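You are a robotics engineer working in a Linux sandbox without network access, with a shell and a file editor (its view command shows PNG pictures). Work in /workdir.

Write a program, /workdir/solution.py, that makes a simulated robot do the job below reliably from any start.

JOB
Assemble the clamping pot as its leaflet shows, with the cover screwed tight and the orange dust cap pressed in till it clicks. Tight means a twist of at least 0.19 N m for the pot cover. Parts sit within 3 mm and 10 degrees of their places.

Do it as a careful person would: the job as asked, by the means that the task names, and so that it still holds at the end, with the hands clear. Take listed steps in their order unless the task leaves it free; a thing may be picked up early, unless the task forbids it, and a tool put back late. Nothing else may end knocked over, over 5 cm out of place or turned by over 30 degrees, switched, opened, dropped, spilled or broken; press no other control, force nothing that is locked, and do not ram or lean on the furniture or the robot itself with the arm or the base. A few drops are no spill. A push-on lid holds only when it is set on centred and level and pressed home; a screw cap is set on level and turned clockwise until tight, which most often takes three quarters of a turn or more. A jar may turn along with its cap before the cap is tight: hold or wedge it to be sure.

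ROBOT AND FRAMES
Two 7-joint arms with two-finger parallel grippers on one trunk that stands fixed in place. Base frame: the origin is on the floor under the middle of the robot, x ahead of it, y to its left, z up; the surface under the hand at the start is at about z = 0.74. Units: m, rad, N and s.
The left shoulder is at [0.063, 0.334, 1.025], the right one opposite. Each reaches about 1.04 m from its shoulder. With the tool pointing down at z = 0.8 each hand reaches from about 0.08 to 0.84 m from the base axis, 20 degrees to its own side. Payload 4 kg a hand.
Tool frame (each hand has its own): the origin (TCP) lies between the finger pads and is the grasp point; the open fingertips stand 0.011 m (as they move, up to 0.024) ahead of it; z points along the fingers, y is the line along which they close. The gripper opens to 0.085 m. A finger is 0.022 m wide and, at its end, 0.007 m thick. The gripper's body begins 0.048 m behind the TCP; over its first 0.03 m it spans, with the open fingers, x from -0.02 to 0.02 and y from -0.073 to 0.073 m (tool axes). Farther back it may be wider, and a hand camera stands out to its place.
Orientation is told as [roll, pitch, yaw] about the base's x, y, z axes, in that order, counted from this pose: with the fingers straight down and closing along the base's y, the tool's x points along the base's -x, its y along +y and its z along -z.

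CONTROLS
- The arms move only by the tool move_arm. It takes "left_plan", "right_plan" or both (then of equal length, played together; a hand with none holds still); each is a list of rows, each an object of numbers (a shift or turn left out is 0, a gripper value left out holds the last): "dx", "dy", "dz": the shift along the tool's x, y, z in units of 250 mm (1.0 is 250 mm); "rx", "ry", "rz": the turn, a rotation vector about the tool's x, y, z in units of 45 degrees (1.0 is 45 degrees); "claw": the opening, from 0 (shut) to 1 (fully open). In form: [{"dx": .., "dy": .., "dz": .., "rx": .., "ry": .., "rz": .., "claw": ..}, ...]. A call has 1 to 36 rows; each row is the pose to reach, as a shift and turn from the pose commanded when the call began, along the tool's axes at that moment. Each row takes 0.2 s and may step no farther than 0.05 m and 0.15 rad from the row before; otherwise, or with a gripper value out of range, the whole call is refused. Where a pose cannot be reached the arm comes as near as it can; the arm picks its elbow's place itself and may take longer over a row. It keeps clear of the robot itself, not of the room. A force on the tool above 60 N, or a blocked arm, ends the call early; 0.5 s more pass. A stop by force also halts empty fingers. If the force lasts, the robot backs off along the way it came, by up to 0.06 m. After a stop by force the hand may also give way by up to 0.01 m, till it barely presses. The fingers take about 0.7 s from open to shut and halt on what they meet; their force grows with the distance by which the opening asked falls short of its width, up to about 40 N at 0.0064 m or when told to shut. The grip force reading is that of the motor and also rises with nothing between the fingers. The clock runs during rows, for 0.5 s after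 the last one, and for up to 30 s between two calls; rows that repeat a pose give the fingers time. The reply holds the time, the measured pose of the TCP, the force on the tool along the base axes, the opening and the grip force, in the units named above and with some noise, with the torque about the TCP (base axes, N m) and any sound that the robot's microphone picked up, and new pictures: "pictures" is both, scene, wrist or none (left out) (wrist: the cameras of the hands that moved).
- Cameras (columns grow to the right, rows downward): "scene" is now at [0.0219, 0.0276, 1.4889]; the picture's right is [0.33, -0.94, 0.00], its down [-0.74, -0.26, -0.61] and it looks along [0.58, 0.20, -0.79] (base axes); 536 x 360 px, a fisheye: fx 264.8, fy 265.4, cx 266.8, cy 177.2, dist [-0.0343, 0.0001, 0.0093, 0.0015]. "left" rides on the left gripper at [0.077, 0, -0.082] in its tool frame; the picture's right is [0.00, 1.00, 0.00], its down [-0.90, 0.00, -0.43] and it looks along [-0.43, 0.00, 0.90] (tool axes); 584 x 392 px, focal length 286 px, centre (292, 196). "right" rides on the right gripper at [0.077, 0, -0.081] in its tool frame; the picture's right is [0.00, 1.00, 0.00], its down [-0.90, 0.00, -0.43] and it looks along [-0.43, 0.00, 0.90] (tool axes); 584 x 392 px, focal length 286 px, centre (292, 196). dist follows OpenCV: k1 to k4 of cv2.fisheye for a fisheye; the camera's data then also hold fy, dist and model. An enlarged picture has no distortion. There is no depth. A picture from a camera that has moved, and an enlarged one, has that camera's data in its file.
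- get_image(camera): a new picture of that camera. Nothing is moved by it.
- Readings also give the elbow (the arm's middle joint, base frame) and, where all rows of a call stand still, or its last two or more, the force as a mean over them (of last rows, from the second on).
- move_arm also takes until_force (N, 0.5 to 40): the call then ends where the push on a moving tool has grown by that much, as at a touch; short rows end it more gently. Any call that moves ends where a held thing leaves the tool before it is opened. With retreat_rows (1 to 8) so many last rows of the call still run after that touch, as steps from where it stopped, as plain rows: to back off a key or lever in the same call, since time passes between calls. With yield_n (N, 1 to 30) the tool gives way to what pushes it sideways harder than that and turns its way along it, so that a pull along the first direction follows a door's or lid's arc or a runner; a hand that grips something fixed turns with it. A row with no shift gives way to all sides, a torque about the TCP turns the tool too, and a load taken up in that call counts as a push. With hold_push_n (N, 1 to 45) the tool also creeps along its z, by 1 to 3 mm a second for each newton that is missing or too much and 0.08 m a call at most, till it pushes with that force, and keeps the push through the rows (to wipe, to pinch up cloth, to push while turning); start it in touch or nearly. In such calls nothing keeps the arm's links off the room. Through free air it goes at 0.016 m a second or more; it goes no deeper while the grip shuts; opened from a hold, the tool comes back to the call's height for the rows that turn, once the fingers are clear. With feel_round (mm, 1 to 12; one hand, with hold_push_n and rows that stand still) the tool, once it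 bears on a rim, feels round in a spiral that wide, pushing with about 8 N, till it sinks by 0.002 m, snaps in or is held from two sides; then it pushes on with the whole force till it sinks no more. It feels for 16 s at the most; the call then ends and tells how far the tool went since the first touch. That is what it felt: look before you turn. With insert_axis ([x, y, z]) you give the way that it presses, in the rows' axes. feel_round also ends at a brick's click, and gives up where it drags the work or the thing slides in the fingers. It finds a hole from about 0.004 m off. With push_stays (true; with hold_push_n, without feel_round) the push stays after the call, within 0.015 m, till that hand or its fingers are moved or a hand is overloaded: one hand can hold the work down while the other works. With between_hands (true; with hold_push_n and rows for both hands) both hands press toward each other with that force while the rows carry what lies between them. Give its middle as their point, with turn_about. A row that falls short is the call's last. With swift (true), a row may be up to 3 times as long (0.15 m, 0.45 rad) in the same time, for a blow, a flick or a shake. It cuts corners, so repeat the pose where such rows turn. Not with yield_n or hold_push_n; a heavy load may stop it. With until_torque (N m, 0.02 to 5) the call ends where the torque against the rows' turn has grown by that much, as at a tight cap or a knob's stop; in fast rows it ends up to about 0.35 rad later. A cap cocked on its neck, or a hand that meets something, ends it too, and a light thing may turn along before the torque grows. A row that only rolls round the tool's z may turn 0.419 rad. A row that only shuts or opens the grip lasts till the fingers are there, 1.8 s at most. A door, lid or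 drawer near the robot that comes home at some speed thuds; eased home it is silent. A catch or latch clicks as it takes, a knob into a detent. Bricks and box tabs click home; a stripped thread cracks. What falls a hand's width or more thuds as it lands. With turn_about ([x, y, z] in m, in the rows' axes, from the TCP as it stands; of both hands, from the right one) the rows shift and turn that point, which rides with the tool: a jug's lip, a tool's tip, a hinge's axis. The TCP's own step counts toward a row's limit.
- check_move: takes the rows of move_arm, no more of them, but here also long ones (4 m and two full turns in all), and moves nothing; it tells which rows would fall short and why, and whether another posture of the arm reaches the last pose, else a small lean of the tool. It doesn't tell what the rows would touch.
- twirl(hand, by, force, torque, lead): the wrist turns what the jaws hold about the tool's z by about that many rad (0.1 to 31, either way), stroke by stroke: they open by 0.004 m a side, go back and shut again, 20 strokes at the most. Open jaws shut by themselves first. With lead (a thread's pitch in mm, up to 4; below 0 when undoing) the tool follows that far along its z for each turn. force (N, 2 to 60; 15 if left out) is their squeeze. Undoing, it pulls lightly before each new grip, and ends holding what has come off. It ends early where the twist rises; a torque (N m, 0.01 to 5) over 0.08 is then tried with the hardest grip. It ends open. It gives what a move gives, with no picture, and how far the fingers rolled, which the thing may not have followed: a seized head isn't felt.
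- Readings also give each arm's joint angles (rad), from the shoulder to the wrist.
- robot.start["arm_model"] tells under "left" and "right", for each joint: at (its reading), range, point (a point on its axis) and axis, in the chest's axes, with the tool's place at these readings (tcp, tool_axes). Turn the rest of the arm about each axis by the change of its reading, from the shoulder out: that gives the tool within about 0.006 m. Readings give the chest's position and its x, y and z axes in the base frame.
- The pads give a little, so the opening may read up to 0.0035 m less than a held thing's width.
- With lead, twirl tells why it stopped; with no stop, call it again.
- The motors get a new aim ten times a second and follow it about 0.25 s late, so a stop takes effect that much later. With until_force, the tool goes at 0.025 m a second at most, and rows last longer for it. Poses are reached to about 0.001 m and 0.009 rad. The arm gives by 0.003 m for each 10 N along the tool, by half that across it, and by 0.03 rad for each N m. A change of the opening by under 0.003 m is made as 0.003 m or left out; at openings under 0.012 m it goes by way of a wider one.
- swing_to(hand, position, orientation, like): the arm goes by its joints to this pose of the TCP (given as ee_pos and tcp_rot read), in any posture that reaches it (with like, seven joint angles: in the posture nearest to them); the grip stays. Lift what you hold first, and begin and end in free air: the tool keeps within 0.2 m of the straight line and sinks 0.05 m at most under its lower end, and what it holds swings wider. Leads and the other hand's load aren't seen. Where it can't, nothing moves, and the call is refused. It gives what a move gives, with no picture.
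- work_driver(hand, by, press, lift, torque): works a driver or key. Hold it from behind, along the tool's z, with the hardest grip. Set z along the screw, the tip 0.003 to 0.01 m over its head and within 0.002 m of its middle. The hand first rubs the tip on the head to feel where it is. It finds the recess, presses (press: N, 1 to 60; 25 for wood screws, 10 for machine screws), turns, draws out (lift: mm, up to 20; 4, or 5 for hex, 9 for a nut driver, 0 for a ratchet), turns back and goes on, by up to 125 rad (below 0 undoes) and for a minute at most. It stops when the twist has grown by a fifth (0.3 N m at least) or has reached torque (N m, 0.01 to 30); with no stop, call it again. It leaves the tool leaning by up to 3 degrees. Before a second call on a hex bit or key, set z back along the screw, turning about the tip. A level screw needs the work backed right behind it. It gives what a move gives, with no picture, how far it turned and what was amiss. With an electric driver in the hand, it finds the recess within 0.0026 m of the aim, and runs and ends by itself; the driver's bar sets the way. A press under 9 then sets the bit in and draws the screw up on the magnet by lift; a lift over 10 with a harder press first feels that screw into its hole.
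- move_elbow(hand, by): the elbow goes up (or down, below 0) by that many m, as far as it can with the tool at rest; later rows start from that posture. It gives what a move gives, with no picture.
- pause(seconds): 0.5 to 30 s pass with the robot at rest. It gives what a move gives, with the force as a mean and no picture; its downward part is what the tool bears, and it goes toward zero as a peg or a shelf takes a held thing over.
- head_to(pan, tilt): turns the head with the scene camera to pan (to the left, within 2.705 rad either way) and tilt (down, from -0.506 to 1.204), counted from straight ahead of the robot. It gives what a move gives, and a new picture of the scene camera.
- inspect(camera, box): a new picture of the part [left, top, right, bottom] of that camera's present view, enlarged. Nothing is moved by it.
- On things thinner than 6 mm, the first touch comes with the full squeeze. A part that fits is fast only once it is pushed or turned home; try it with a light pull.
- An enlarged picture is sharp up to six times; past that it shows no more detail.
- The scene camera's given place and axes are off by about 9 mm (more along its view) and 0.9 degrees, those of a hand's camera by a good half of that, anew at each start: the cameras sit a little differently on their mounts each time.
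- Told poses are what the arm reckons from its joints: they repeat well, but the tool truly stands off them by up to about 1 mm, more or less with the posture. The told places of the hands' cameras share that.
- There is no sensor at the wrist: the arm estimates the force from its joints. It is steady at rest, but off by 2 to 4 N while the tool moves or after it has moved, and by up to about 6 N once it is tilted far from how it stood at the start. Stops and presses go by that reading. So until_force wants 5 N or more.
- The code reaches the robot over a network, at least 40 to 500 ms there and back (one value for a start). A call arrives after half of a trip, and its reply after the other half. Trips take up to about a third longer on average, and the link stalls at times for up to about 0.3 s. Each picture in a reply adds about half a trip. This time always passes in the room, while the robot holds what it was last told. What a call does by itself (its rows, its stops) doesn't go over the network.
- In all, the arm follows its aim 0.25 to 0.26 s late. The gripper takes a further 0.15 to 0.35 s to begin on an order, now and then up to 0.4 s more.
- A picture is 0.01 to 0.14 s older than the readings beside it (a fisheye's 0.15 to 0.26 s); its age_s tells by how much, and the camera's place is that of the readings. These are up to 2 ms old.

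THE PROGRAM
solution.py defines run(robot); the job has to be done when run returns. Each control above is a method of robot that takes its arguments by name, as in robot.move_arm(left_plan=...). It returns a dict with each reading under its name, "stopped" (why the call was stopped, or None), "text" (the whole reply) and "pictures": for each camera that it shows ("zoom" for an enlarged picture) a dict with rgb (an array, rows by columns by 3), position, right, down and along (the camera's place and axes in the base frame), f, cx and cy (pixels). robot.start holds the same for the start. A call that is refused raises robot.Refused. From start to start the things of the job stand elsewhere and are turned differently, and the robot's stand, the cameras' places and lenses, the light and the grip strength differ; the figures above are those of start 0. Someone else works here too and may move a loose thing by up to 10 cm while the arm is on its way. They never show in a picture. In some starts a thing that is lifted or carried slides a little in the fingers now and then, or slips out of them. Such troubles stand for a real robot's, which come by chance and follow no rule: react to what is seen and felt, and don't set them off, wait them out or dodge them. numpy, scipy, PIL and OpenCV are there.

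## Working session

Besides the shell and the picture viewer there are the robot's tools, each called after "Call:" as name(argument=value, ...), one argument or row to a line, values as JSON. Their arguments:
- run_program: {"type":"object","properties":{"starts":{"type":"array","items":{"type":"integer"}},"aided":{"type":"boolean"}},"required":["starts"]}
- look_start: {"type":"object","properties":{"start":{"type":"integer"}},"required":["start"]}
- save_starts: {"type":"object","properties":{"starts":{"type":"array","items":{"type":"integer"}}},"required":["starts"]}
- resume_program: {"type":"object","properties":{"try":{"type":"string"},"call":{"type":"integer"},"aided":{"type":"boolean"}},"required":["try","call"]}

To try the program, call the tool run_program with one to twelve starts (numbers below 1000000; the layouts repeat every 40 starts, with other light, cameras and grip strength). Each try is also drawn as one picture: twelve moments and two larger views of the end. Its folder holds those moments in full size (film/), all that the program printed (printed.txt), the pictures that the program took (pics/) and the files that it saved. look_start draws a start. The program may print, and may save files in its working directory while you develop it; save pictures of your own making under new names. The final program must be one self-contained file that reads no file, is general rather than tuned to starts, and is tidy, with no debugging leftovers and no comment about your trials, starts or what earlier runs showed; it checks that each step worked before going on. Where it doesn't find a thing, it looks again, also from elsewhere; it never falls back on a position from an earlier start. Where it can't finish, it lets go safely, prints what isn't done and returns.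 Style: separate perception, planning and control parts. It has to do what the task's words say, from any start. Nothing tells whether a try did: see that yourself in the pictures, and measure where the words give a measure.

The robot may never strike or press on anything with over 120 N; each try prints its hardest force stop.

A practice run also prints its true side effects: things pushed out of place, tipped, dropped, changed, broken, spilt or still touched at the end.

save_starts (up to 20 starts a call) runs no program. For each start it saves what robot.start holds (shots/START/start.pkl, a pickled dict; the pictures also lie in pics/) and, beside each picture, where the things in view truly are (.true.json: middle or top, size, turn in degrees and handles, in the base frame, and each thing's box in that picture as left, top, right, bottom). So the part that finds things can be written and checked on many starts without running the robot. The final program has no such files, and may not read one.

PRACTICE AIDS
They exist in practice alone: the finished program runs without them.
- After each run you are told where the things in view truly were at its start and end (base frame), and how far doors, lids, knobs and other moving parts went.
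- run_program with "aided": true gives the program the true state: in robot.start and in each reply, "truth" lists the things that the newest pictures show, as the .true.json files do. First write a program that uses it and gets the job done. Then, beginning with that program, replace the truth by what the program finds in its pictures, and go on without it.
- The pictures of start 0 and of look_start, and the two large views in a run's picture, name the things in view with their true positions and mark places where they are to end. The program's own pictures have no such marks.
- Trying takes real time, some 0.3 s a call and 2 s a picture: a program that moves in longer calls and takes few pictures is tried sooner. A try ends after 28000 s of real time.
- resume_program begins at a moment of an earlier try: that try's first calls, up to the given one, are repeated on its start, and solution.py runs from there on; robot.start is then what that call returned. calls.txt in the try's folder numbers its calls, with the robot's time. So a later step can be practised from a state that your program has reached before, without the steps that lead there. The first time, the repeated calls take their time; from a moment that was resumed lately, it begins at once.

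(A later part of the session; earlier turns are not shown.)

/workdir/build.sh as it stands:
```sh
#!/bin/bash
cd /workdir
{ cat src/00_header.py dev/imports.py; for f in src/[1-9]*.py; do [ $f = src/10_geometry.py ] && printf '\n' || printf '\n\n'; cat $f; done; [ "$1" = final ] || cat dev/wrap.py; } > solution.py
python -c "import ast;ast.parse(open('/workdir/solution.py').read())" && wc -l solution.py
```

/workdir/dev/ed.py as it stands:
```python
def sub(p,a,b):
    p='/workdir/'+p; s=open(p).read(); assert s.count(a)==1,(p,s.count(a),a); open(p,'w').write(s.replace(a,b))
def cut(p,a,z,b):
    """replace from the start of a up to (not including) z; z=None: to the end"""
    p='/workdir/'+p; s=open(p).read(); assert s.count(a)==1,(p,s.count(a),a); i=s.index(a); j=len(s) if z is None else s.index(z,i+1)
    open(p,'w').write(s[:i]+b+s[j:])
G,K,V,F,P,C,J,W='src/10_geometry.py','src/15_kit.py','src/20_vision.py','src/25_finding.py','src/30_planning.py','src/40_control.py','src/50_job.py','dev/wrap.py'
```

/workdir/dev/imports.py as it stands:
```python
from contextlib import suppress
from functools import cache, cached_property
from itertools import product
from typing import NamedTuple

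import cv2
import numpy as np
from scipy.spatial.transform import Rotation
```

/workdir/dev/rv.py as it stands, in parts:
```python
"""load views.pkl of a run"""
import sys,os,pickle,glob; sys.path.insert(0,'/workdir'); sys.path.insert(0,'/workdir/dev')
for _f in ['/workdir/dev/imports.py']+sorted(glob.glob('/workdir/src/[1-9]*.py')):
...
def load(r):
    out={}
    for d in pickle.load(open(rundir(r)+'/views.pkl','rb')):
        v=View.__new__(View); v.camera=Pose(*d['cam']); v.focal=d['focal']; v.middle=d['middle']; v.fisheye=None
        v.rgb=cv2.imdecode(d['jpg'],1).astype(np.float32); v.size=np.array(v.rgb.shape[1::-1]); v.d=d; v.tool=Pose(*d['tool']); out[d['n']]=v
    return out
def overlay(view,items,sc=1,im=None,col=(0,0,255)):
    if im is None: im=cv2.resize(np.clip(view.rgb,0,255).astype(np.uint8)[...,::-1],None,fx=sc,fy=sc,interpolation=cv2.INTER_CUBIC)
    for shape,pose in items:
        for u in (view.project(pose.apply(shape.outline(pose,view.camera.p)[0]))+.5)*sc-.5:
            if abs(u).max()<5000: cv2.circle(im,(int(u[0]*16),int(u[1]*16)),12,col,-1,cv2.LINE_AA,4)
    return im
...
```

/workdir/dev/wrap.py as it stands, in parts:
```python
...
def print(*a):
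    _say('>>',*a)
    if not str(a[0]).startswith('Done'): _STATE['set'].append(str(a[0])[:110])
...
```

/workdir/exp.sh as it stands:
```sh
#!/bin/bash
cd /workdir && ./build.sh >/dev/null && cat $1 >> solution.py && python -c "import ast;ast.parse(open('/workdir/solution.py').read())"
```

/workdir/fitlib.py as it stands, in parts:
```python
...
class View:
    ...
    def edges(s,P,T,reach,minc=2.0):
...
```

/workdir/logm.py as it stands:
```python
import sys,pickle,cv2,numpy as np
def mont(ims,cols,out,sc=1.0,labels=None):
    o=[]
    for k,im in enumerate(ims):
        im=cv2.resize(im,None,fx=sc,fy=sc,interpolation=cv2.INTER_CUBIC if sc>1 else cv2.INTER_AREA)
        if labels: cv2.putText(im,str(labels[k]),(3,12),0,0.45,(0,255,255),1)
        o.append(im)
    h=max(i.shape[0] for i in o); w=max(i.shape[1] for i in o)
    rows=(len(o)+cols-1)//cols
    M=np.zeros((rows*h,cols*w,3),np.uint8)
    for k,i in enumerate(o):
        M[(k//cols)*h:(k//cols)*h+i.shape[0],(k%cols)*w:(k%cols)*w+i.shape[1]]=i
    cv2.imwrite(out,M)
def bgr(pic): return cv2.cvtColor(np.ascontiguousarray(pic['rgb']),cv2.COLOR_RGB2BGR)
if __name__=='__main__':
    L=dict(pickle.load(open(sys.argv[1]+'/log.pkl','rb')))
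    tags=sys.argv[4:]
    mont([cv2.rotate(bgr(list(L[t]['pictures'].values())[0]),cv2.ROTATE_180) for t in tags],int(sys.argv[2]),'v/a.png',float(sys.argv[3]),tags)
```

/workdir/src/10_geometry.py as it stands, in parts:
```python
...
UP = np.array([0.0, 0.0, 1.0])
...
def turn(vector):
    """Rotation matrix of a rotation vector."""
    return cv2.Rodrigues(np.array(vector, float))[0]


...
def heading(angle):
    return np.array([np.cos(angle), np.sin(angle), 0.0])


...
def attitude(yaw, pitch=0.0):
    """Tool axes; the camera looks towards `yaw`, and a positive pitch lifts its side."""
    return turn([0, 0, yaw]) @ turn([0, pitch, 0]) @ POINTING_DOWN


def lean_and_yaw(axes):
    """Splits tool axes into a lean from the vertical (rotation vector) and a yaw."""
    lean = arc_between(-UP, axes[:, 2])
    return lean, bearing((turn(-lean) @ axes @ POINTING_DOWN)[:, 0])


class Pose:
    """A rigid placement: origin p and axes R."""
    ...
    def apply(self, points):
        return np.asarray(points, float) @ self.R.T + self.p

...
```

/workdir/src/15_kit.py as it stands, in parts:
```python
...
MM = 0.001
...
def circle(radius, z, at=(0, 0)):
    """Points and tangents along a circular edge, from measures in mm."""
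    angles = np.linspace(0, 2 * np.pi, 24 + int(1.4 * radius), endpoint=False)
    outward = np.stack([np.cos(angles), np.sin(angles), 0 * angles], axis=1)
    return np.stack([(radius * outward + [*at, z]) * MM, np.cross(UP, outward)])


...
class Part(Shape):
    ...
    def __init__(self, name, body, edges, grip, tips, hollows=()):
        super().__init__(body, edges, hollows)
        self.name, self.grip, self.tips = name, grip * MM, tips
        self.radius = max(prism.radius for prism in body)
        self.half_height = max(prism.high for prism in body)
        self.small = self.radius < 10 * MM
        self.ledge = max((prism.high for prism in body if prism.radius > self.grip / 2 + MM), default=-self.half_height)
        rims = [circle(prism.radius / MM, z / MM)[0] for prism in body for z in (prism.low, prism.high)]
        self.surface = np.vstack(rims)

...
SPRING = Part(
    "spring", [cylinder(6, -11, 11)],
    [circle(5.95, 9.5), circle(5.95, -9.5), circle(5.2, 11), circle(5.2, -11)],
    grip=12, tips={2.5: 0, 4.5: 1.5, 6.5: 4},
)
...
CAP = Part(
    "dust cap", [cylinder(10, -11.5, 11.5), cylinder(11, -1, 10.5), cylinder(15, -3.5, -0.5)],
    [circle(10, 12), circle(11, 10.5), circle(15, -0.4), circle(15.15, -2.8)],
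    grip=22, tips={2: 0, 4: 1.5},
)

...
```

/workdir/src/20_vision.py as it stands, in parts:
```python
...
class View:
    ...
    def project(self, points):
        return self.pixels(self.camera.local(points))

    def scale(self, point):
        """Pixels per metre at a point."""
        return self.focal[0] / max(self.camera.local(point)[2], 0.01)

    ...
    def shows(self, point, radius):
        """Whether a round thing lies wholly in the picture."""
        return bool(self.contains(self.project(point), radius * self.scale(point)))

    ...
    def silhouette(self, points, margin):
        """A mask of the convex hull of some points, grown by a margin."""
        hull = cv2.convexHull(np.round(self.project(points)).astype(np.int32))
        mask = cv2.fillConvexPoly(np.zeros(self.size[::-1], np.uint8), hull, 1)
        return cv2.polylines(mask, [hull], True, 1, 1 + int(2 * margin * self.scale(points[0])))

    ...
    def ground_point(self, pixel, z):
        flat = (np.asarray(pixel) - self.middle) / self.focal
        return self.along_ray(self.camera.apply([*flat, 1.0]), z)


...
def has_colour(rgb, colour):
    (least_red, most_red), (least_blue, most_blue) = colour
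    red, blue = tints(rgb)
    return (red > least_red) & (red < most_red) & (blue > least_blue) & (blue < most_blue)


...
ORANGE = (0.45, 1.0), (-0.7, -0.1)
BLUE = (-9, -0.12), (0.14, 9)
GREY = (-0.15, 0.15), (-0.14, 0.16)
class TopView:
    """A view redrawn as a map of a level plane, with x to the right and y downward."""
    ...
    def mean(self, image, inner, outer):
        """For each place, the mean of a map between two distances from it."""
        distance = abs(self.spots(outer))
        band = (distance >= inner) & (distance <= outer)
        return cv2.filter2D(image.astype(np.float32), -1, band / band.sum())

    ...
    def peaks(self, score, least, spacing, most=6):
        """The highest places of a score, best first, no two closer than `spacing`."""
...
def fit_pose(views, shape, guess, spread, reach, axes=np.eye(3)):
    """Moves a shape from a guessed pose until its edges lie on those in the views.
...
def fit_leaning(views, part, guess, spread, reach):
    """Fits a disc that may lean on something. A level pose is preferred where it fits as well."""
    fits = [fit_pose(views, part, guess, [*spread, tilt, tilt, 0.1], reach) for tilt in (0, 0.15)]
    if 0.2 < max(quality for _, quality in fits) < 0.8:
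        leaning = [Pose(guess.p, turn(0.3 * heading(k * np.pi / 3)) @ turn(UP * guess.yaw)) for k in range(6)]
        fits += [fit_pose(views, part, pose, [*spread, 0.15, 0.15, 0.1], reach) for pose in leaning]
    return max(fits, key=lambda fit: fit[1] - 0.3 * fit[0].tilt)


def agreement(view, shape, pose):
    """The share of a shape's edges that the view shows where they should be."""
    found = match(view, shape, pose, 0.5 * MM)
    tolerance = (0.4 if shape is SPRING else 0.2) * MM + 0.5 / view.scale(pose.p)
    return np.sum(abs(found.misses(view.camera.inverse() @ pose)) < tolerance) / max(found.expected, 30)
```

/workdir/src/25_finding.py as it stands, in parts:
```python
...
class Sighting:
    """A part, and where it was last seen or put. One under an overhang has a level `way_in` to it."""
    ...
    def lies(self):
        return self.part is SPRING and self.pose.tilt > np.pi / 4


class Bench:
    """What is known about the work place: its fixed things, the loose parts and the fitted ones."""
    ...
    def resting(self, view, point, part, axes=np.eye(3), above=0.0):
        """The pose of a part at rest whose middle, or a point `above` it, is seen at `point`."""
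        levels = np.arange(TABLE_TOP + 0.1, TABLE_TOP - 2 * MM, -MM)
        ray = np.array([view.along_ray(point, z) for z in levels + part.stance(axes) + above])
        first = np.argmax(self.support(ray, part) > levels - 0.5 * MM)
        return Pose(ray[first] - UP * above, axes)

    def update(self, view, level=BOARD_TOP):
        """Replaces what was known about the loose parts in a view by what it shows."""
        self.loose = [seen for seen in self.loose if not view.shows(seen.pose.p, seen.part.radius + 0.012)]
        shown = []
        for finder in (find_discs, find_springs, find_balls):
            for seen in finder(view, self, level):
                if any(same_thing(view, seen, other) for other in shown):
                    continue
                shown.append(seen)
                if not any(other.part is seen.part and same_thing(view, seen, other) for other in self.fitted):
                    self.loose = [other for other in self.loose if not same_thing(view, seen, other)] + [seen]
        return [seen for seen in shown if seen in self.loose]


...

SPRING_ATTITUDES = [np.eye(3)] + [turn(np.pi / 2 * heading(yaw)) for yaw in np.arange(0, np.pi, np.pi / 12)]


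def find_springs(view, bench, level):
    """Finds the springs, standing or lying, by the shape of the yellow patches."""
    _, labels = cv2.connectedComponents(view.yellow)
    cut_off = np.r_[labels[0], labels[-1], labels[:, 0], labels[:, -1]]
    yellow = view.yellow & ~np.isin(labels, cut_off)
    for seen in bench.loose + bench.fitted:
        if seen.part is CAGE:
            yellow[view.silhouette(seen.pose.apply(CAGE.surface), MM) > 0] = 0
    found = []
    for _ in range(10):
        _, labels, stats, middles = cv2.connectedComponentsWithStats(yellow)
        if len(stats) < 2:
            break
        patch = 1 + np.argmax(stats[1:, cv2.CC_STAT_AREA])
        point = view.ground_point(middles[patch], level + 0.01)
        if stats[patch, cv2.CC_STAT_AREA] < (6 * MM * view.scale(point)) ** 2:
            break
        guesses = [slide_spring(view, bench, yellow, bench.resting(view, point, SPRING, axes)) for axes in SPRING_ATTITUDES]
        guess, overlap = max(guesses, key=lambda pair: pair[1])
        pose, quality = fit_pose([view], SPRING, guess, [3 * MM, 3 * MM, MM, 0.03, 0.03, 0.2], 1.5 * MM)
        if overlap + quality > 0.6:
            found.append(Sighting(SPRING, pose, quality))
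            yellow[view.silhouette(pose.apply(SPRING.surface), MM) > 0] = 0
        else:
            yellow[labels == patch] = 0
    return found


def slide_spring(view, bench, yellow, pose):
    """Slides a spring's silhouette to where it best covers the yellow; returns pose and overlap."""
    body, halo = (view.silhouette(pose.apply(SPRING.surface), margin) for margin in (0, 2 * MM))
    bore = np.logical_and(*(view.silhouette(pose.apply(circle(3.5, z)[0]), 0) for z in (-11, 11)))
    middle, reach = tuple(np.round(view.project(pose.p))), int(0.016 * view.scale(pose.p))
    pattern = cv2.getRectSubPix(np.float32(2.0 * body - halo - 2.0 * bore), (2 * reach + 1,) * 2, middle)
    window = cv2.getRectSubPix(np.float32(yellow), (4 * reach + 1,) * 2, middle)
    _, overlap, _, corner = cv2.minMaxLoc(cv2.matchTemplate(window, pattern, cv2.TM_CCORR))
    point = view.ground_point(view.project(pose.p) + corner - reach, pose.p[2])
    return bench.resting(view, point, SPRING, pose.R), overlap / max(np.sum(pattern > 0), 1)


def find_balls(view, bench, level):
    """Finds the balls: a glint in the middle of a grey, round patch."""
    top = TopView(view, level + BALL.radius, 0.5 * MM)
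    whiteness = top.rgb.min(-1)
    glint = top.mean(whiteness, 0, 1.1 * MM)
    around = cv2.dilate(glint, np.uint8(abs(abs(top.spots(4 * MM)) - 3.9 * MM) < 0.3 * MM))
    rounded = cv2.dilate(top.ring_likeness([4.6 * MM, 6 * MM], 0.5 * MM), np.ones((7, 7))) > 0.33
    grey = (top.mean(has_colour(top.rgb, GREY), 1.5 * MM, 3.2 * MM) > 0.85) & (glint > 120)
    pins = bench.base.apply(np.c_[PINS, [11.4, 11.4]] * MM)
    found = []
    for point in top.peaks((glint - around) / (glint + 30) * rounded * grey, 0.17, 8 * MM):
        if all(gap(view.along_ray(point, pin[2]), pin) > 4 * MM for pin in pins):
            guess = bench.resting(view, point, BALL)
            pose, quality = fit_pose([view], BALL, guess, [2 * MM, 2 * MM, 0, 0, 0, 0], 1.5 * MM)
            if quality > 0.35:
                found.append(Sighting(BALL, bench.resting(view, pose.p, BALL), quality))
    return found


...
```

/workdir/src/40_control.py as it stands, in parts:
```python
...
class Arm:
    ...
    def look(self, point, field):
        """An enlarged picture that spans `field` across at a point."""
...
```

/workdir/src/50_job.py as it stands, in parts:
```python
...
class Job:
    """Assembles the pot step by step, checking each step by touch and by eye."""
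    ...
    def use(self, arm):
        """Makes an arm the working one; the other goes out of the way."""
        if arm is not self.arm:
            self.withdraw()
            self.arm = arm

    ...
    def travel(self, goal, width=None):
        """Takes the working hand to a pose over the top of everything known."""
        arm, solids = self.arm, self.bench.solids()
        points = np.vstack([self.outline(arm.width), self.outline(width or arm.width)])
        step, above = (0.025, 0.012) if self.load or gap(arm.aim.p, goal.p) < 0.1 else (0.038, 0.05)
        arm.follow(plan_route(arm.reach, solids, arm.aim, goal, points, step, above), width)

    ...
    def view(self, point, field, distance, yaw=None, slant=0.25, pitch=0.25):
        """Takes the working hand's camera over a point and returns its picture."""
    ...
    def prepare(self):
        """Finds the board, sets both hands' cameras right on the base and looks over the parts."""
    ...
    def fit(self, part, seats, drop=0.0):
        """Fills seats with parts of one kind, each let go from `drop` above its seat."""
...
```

View /workdir/v/a.png

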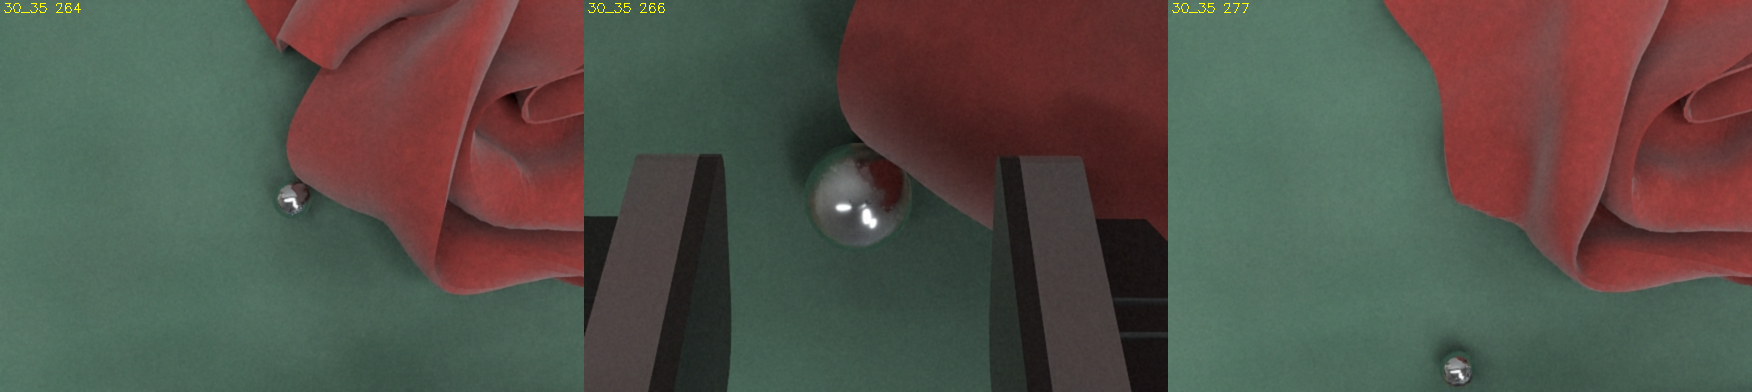

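```bash
cd /workdir && cat > /tmp/p2.py <<'EOF'
import sys; sys.path.insert(0,'/workdir/dev')
from ed import *
# kit
sub(K,'''    [circle(10, 12), circle(11, 10.5), circle(15, -0.4), circle(15.15, -2.8)],
    grip=22, tips={2: 0, 4: 1.5},
)''','''    [circle(10, 12), circle(11, 10.5), circle(15, -0.4), circle(15.15, -2.8), circle(10, -11.5)],
    grip=22, tips={2: 0, 4: 1.5},
)
# The angles from upright at which a part rests once it has fallen over.
FALLEN_TILTS = {SPRING: [np.radians(90)], CAP: [np.radians(58), np.radians(110)]}''')
sub(G,'''def lean_and_yaw(axes):''','''def tipped(tilt, yaw):
    """Axes whose z leans from the vertical towards `yaw`."""
    return turn(tilt * heading(yaw + np.pi / 2))


def lean_and_yaw(axes):''')
sub(V,'''        leaning = [Pose(guess.p, turn(0.3 * heading(k * np.pi / 3)) @ turn(UP * guess.yaw)) for k in range(6)]''',
'''        leaning = [Pose(guess.p, tipped(0.3, k * np.pi / 3) @ guess.R) for k in range(6)]''')
sub(V,'''key=lambda fit: fit[1] - 0.3 * fit[0].tilt)''','''key=lambda fit: fit[1] - 0.3 * np.linalg.norm(fit[0].axis - guess.axis))''')
sub(V,'''A level pose is preferred where it fits as well.''','''Of equally good fits, the one nearest the guess wins.''')
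sub(V,'''BLUE = (-9''','''RED = (0.35, 9), (-0.3, 0.3)
BLUE = (-9''')
sub(F,'''        return self.part is SPRING and self.pose.tilt > np.pi / 4''','''        return self.part in FALLEN_TILTS and self.pose.tilt > np.pi / 4''')
sub(F,'''for finder in (find_discs, find_springs, find_balls):''','''for finder in (find_discs, find_fallen_cap, find_springs, find_balls):''')
sub(F,'''SPRING_ATTITUDES = [np.eye(3)] + [turn(np.pi / 2 * heading(yaw)) for yaw in np.arange(0, np.pi, np.pi / 12)]
''','''def find_fallen_cap(view, bench, level):
    """Finds the dust cap lying on its side, by the edges on an orange patch."""
    top = TopView(view, level + 14 * MM, MM)
    attitudes = [tipped(tilt, k * np.pi / 6) for tilt, k in product(FALLEN_TILTS[CAP], range(12))]
    for point in top.peaks(top.mean(has_colour(top.rgb, ORANGE), 0, 17 * MM), 0.45, 0.03, most=2):
        if not any(seen.part is CAP and not seen.lies and agreement(view, CAP, seen.pose) > 0.6 for seen in bench.loose):
            guesses = [bench.resting(view, point, CAP, axes) for axes in attitudes]
            fits = [fit_pose([view], CAP, guess, [3 * MM, 3 * MM, MM, 0.05, 0.05, 0.3], 3 * MM) for guess in guesses]
            pose, quality = max(fits, key=lambda fit: fit[1])
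            if quality > 0.5 and view.shows(pose.p, CAP.radius):
                return [Sighting(CAP, pose, quality)]
    return []


SPRING_ATTITUDES = [np.eye(3)] + [tipped(np.pi / 2, k * np.pi / 12) for k in range(12)]
''')
EOF
python /tmp/p2.py && cat > /tmp/t2.py <<'EOF'
import sys,time; sys.path.insert(0,'/workdir/dev')
from rv import *
V=load('30_35'); ims=[]
for n in (361,381):
    B=Bench(Pose([.65,-.08,.748]),[])
    v=V[n]; t=time.time(); top=TopView(v,.762,MM)
    pk=top.peaks(top.mean(has_colour(top.rgb, ORANGE), 0, 17 * MM), 0.3, 0.03, most=2); print(pk)
    fits=[fit_pose([v],CAP,B.resting(v,pk[0],CAP,tipped(tilt,k*np.pi/6)),[3*MM,3*MM,MM,.05,.05,.3],3*MM) for tilt,k in product(FALLEN_TILTS[CAP]+[0],range(12))]
    for p,q in sorted(fits,key=lambda f:-f[1])[:5]: print(np.round(p.p,4),np.round(p.axis,2),round(q,2))
    print(time.time()-t)
    p=max(fits,key=lambda f:f[1])[0]; im=overlay(v,[(CAP,p)],8); u=(v.project(p.p)*8).astype(int); ims.append(im[u[1]-250:u[1]+250,u[0]-250:u[0]+250])
mont(ims,2,'/workdir/v/a.png',1.0,['',''])
EOF
python /tmp/t2.py
```

```text
[array([ 0.45138258, -0.18215925,  0.762     ])]
[ 0.4488 -0.1795  0.7539] [ 0.81 -0.48 -0.35] 0.46
[ 0.4493 -0.1805  0.7539] [-0.45 -0.83 -0.33] 0.44
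[ 0.4492 -0.1805  0.7539] [-0.82 -0.47 -0.34] 0.43
[ 0.4507 -0.1791  0.7545] [-0.84  0.02  0.54] 0.42
[ 0.4492 -0.1807  0.7546] [0.34 0.78 0.52] 0.42
0.38595008850097656
[array([ 0.45171661, -0.18214704,  0.762     ])]
[ 0.4505 -0.1804  0.754 ] [ 0.79  0.5  -0.34] 0.44
[ 0.4507 -0.18    0.7545] [0.76 0.38 0.52] 0.41
[ 0.4502 -0.1834  0.7546] [-0.43  0.74  0.52] 0.39
[ 0.4518 -0.1818  0.754 ] [-0.84  0.41 -0.35] 0.39
[ 0.4515 -0.1817  0.7546] [-0.76  0.37  0.54] 0.38
0.3832576274871826
```

View /workdir/v/a.png

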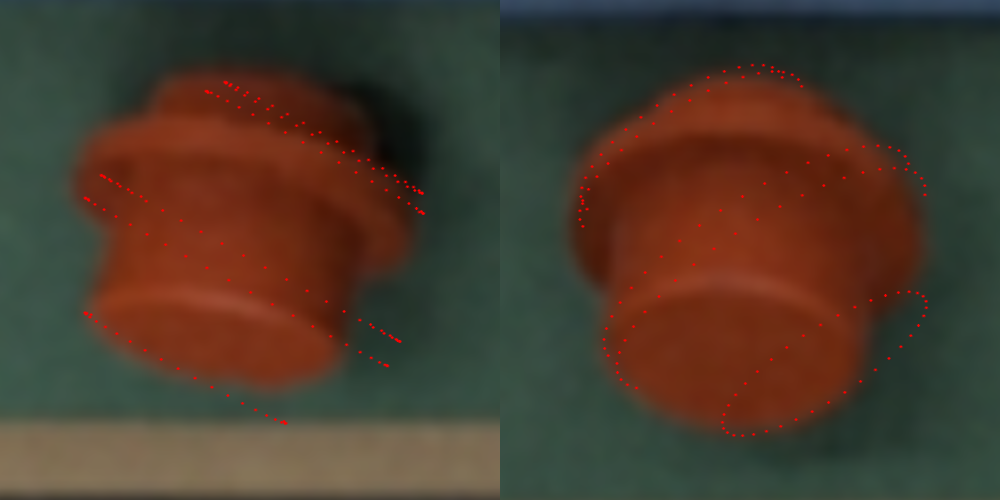

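```bash
cd /workdir && cat > /tmp/p3.py <<'EOF'
import sys; sys.path.insert(0,'/workdir/dev')
from ed import *
sub(K,'''        rims = [circle(prism.radius / MM, z / MM)[0] for prism in body for z in (prism.low, prism.high)]
        self.surface = np.vstack(rims)''','''        self.rims = [np.vstack([circle(prism.radius / MM, z / MM)[0] for z in prism[:2]]) for prism in body]
        self.surface = np.vstack(self.rims)''')
cut(F,'''def find_fallen_cap(''','''SPRING_ATTITUDES =''','''CAP_ATTITUDES = [np.eye(3)] + [tipped(tilt, k * np.pi / 15) for tilt, k in product(FALLEN_TILTS[CAP], range(30))]


def find_fallen_cap(view, bench, level):
    """Finds the dust cap lying on its side, by the shape of an orange patch and then by its edges."""
    top, orange = TopView(view, level + 14 * MM, MM), has_colour(view.rgb, ORANGE)
    for point in top.peaks(top.mean(has_colour(top.rgb, ORANGE), 0, 17 * MM), 0.45, 0.03, most=1):
        guesses = [slide(view, bench, CAP, orange, bench.resting(view, point, CAP, axes)) for axes in CAP_ATTITUDES]
        fits = [
            (*fit_pose([view], CAP, guess, [MM, MM, MM, 0.05, 0.05, 0.1], 1.5 * MM), overlap)
            for guess, overlap in sorted(guesses, key=lambda pair: -pair[1])[:6]
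        ]
        pose, quality, overlap = max(fits, key=lambda fit: fit[1] + 2 * fit[2])
        seen = Sighting(CAP, pose, quality)
        if seen.lies and quality > 0.4 and overlap > 0.8 and view.shows(pose.p, CAP.radius):
            return [seen]
    return []


''')
sub(F,'''        guesses = [slide_spring(view, bench, yellow, bench.resting(view, point, SPRING, axes)) for axes in SPRING_ATTITUDES]
        guess, overlap = max(guesses, key=lambda pair: pair[1])''','''        guesses = [bench.resting(view, point, SPRING, axes) for axes in SPRING_ATTITUDES]
        guess, overlap = max((slide(view, bench, SPRING, yellow, pose) for pose in guesses), key=lambda pair: pair[1])''')
cut(F,'''def slide_spring(''','''def find_balls(''','''def slide(view, bench, part, mask, pose):
    """Slides a part's silhouette to where it best covers a mask; returns pose and overlap."""
    body, halo = (np.max([view.silhouette(pose.apply(rims), by) for rims in part.rims], axis=0) for by in (0, 2 * MM))
    bore = part is SPRING and np.logical_and(*(view.silhouette(pose.apply(circle(3.5, z)[0]), 0) for z in (-11, 11)))
    middle, reach = tuple(np.round(view.project(pose.p))), int((part.radius + 0.01) * view.scale(pose.p))
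    pattern = cv2.getRectSubPix(np.float32(2.0 * body - halo - 2.0 * bore), (2 * reach + 1,) * 2, middle)
    window = cv2.getRectSubPix(np.float32(mask), (4 * reach + 1,) * 2, middle)
    _, overlap, _, corner = cv2.minMaxLoc(cv2.matchTemplate(window, pattern, cv2.TM_CCORR))
    point = view.ground_point(view.project(pose.p) + corner - reach, pose.p[2])
    return bench.resting(view, point, part, pose.R), overlap / max(np.sum(pattern > 0), 1)


''')
EOF
python /tmp/p3.py && cat > /tmp/t2.py <<'EOF'
import sys,time; sys.path.insert(0,'/workdir/dev')
from rv import *
ims=[]
for r,b,ns in (('30_35',[.65,-.08,.748],(361,381)),('28_28',[.55,.02,.748],(292,296))):
  V=load(r)
  for n in ns:
    B=Bench(Pose(b),[])
    v=V[n]; t=time.time(); top=TopView(v,.762,MM); orange=has_colour(v.rgb,ORANGE)
    pk=top.peaks(top.mean(has_colour(top.rgb, ORANGE), 0, 17 * MM), 0.3, 0.03, most=2); print(pk)
    G=[slide(v,B,CAP,orange,B.resting(v,pk[0],CAP,a)) for a in CAP_ATTITUDES]
    fits=[(*fit_pose([v],CAP,g,[MM,MM,MM,.05,.05,.1],1.5*MM),o) for g,o in sorted(G,key=lambda p:-p[1])[:6]]
    for p,q,o in fits: print(np.round(p.p,4),np.round(p.axis,2),round(q,2),round(o,2))
    print(time.time()-t, find_fallen_cap(v,B,.748))
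    p=max(fits,key=lambda f:f[1]+2*f[2])[0]; im=overlay(v,[(CAP,p)],6); u=(v.project(p.p)*6).astype(int); ims.append(im[u[1]-200:u[1]+200,u[0]-200:u[0]+200])
mont(ims,4,'/workdir/v/a.png',1.0,['']*4)
EOF
python /tmp/t2.py
```

```text
[array([ 0.45138258, -0.18215925,  0.762     ])]
[ 0.4517 -0.1786  0.7545] [-0.83  0.2   0.52] 0.48 0.89
[ 0.4514 -0.1789  0.7545] [-0.86  0.02  0.5 ] 0.48 0.87
[ 0.4514 -0.1792  0.7541] [ 0.75  0.57 -0.34] 0.43 0.85
[ 0.4523 -0.1781  0.7546] [-0.26  0.82  0.51] 0.28 0.85
[ 0.4508 -0.179   0.7545] [-0.77  0.37  0.52] 0.38 0.85
[ 0.4505 -0.1784  0.754 ] [ 0.85  0.4  -0.35] 0.37 0.84
0.23556995391845703 [<rv.Sighting object at 0x7f3dcf169550>]
[array([ 0.45171661, -0.18214704,  0.762     ])]
[ 0.4509 -0.1796  0.7538] [-0.93  0.05 -0.37] 0.62 0.89
[ 0.4513 -0.1797  0.7546] [-0.82  0.16  0.55] 0.58 0.88
[ 0.4509 -0.1796  0.7538] [-0.91  0.2  -0.36] 0.56 0.88
[ 0.4514 -0.1794  0.7546] [-0.82  0.07  0.57] 0.64 0.87
[ 0.4501 -0.1796  0.7539] [ 0.75  0.56 -0.35] 0.5 0.86
[ 0.4503 -0.1791  0.7539] [ 0.61 -0.71 -0.37] 0.53 0.86
0.24076581001281738 [<rv.Sighting object at 0x7f3dcf43ead0>]
[array([ 0.36084709, -0.12590389,  0.762     ])]
[ 0.3582 -0.1216  0.7517] [-0.01  0.01  1.  ] 0.51 0.91
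[ 0.3597 -0.1225  0.7546] [ 0.42 -0.74  0.53] 0.35 0.9
[ 0.3595 -0.1226  0.7546] [ 0.56 -0.62  0.55] 0.33 0.9
[ 0.3595 -0.1222  0.7546] [ 0.23 -0.8   0.55] 0.5 0.9
[ 0.3591 -0.1227  0.7546] [0.76 0.37 0.53] 0.42 0.89
[ 0.3598 -0.1227  0.7538] [ 0.62  0.69 -0.36] 0.45 0.89
0.2265174388885498 []
[array([ 0.35881148, -0.12386507,  0.762     ])]
[ 0.3593 -0.1222  0.7515] [-0. -0.  1.] 0.61 0.96
[ 0.3596 -0.1217  0.7543] [0.08 0.84 0.53] 0.38 0.91
[ 0.3594 -0.1216  0.7543] [-0.08  0.85  0.52] 0.36 0.91
[ 0.3599 -0.1217  0.7543] [0.22 0.83 0.52] 0.4 0.91
[ 0.3595 -0.1224  0.7546] [ 0.26 -0.81  0.54] 0.38 0.9
[ 0.3593 -0.1224  0.7546] [ 0.06 -0.84  0.53] 0.36 0.9
0.3441619873046875 []
```

View /workdir/v/a.png

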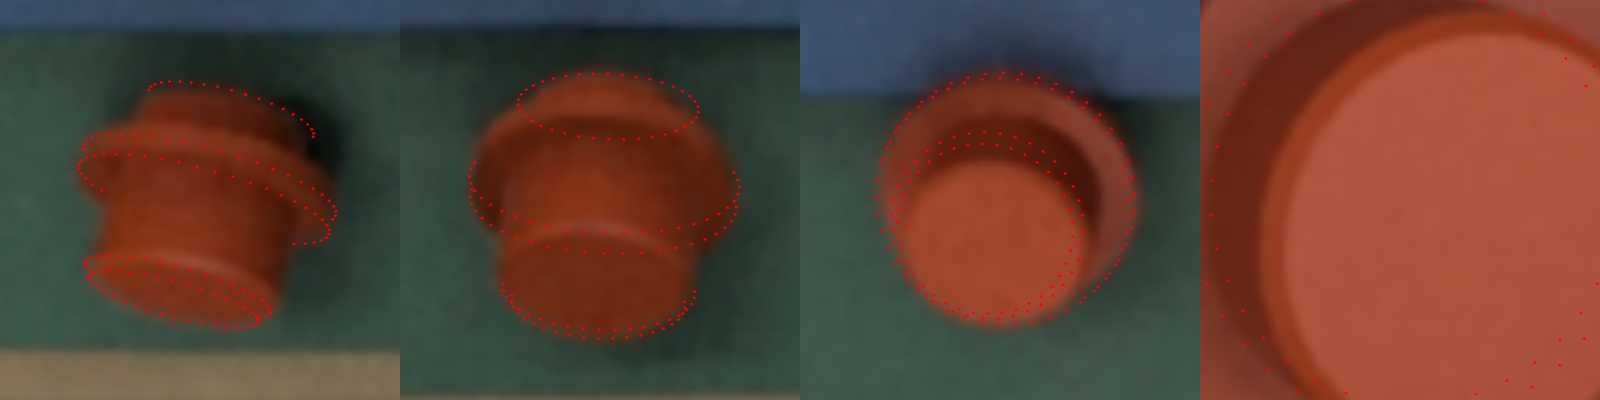

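```bash
cd /workdir && cat > dev/e3.py <<'EOF'

def _run(robot):
    job=Job(robot); job.prepare()
    job.use(job.arms[0]); p=np.array([.451,-.179,.754])
    v=job.view(p,0.18,0.21); _b.print([t for t in v.rec['truth'] if 'cap' in t['name']])
    for yaw,slant in ((np.pi,.45),(np.pi/2+.3,.45),(-np.pi/2,.45),(np.pi/2+.3,-0.0)):
        with suppress(Setback): job.view(p,0.08,0.16,yaw=yaw,slant=slant,pitch=0.0)
    for lean in (.5,.9):
        t=Pose([0,0,0],attitude(-np.pi/2-.2,lean)); t=Pose(p-0.16*(t.R@[-np.sin(.45),0,np.cos(.45)])-t.R@job.arm.mount.p,t.R)
        with suppress(Setback): job.travel(t); job.arm.look(p,0.07)
EOF
./exp.sh dev/e3.py
```

```text
(no output)
```

Call:
run_program(
  starts=[35],
  aided=true,
)

```text
start 35: the program ran to its end; ended at 135 s after 51 calls; force stops 0; side effects: none; picture: runs/031_start35/film.png
truly, at the start (base frame, m): die spring middle [0.739, 0.139, 0.759], turned 126.0 degrees; die spring middle [0.604, 0.145, 0.759], turned 14.0 degrees; die spring middle [0.739, 0.227, 0.759], turned -65.0 degrees; pot piston middle [0.654, 0.251, 0.756], turned 8.0 degrees; ball cage middle [0.55, 0.028, 0.753], turned -103.0 degrees; steel ball middle [0.779, 0.184, 0.746], turned 95.0 degrees; steel ball middle [0.768, 0.22, 0.754], turned -47.0 degrees; steel ball middle [0.561, 0.244, 0.754], turned -52.0 degrees; pot cover middle [0.665, -0.209, 0.783], turned 23.0 degrees; dust cap middle [0.451, -0.179, 0.754], turned 105.0 degrees; pot kit board middle [0.62, -0.08, 0.75], turned -90.0 degrees; clamping pot base middle [0.65, -0.08, 0.772], turned -90.0 degrees; sliding jaw middle [0.71, 0.428, 0.751], turned 92.0 degrees
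truly, at the end (base frame, m): die spring middle [0.739, 0.139, 0.759], turned 126.0 degrees; die spring middle [0.604, 0.145, 0.759], turned 14.0 degrees; die spring middle [0.739, 0.227, 0.759], turned -65.0 degrees; pot piston middle [0.654, 0.251, 0.756], turned 8.0 degrees; ball cage middle [0.55, 0.028, 0.753], turned -103.0 degrees; steel ball middle [0.779, 0.184, 0.746], turned 95.0 degrees; steel ball middle [0.768, 0.22, 0.754], turned -47.0 degrees; steel ball middle [0.561, 0.244, 0.754], turned -52.0 degrees; pot cover middle [0.665, -0.209, 0.783], turned 23.0 degrees; dust cap middle [0.451, -0.179, 0.754], turned 105.0 degrees; pot kit board middle [0.62, -0.08, 0.75], turned -90.0 degrees; clamping pot base middle [0.65, -0.08, 0.772], turned -90.0 degrees; leaflet middle [0.893, -0.291, 0.873], turned -87.0 degrees
[{'name': 'dust cap', 'centre': [0.451, -0.179, 0.754], 'size': [0.03, 0.03, 0.023], 'yaw': 105.0, 'tilt': 53, 'foot_top_z': [0.73, 0.777]}]
clean
```

```bash
cd /workdir && cat > /tmp/t3.py <<'EOF'
import sys,time; sys.path.insert(0,'/workdir/dev')
from rv import *
V=load('31_35'); ns=sorted(V)[-7:]; vs=[V[n] for n in ns]
g=Pose([.451,-.179,.754],tipped(np.radians(53),np.radians(170)))
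p,q=fit_pose(vs,CAP,g,[2*MM]*3+[.1]*3,2*MM); print(p.p,p.axis,np.degrees(p.tilt),q,[round(agreement(v,CAP,p),2) for v in vs])
mont([overlay(v,[(CAP,p)],1) for v in vs[:7]],3,'/workdir/v/a.png',1.0,[str(n) for n in ns])
EOF
python /tmp/t3.py
```

```text
[ 0.45141357 -0.17953865  0.75369223] [-0.7902661   0.09945898  0.60463825] 52.797185130982754 0.45454545454545453 [np.float64(0.65), np.float64(0.63), np.float64(0.59), np.float64(0.74), np.float64(0.45), np.float64(0.74), np.float64(0.65)]
```

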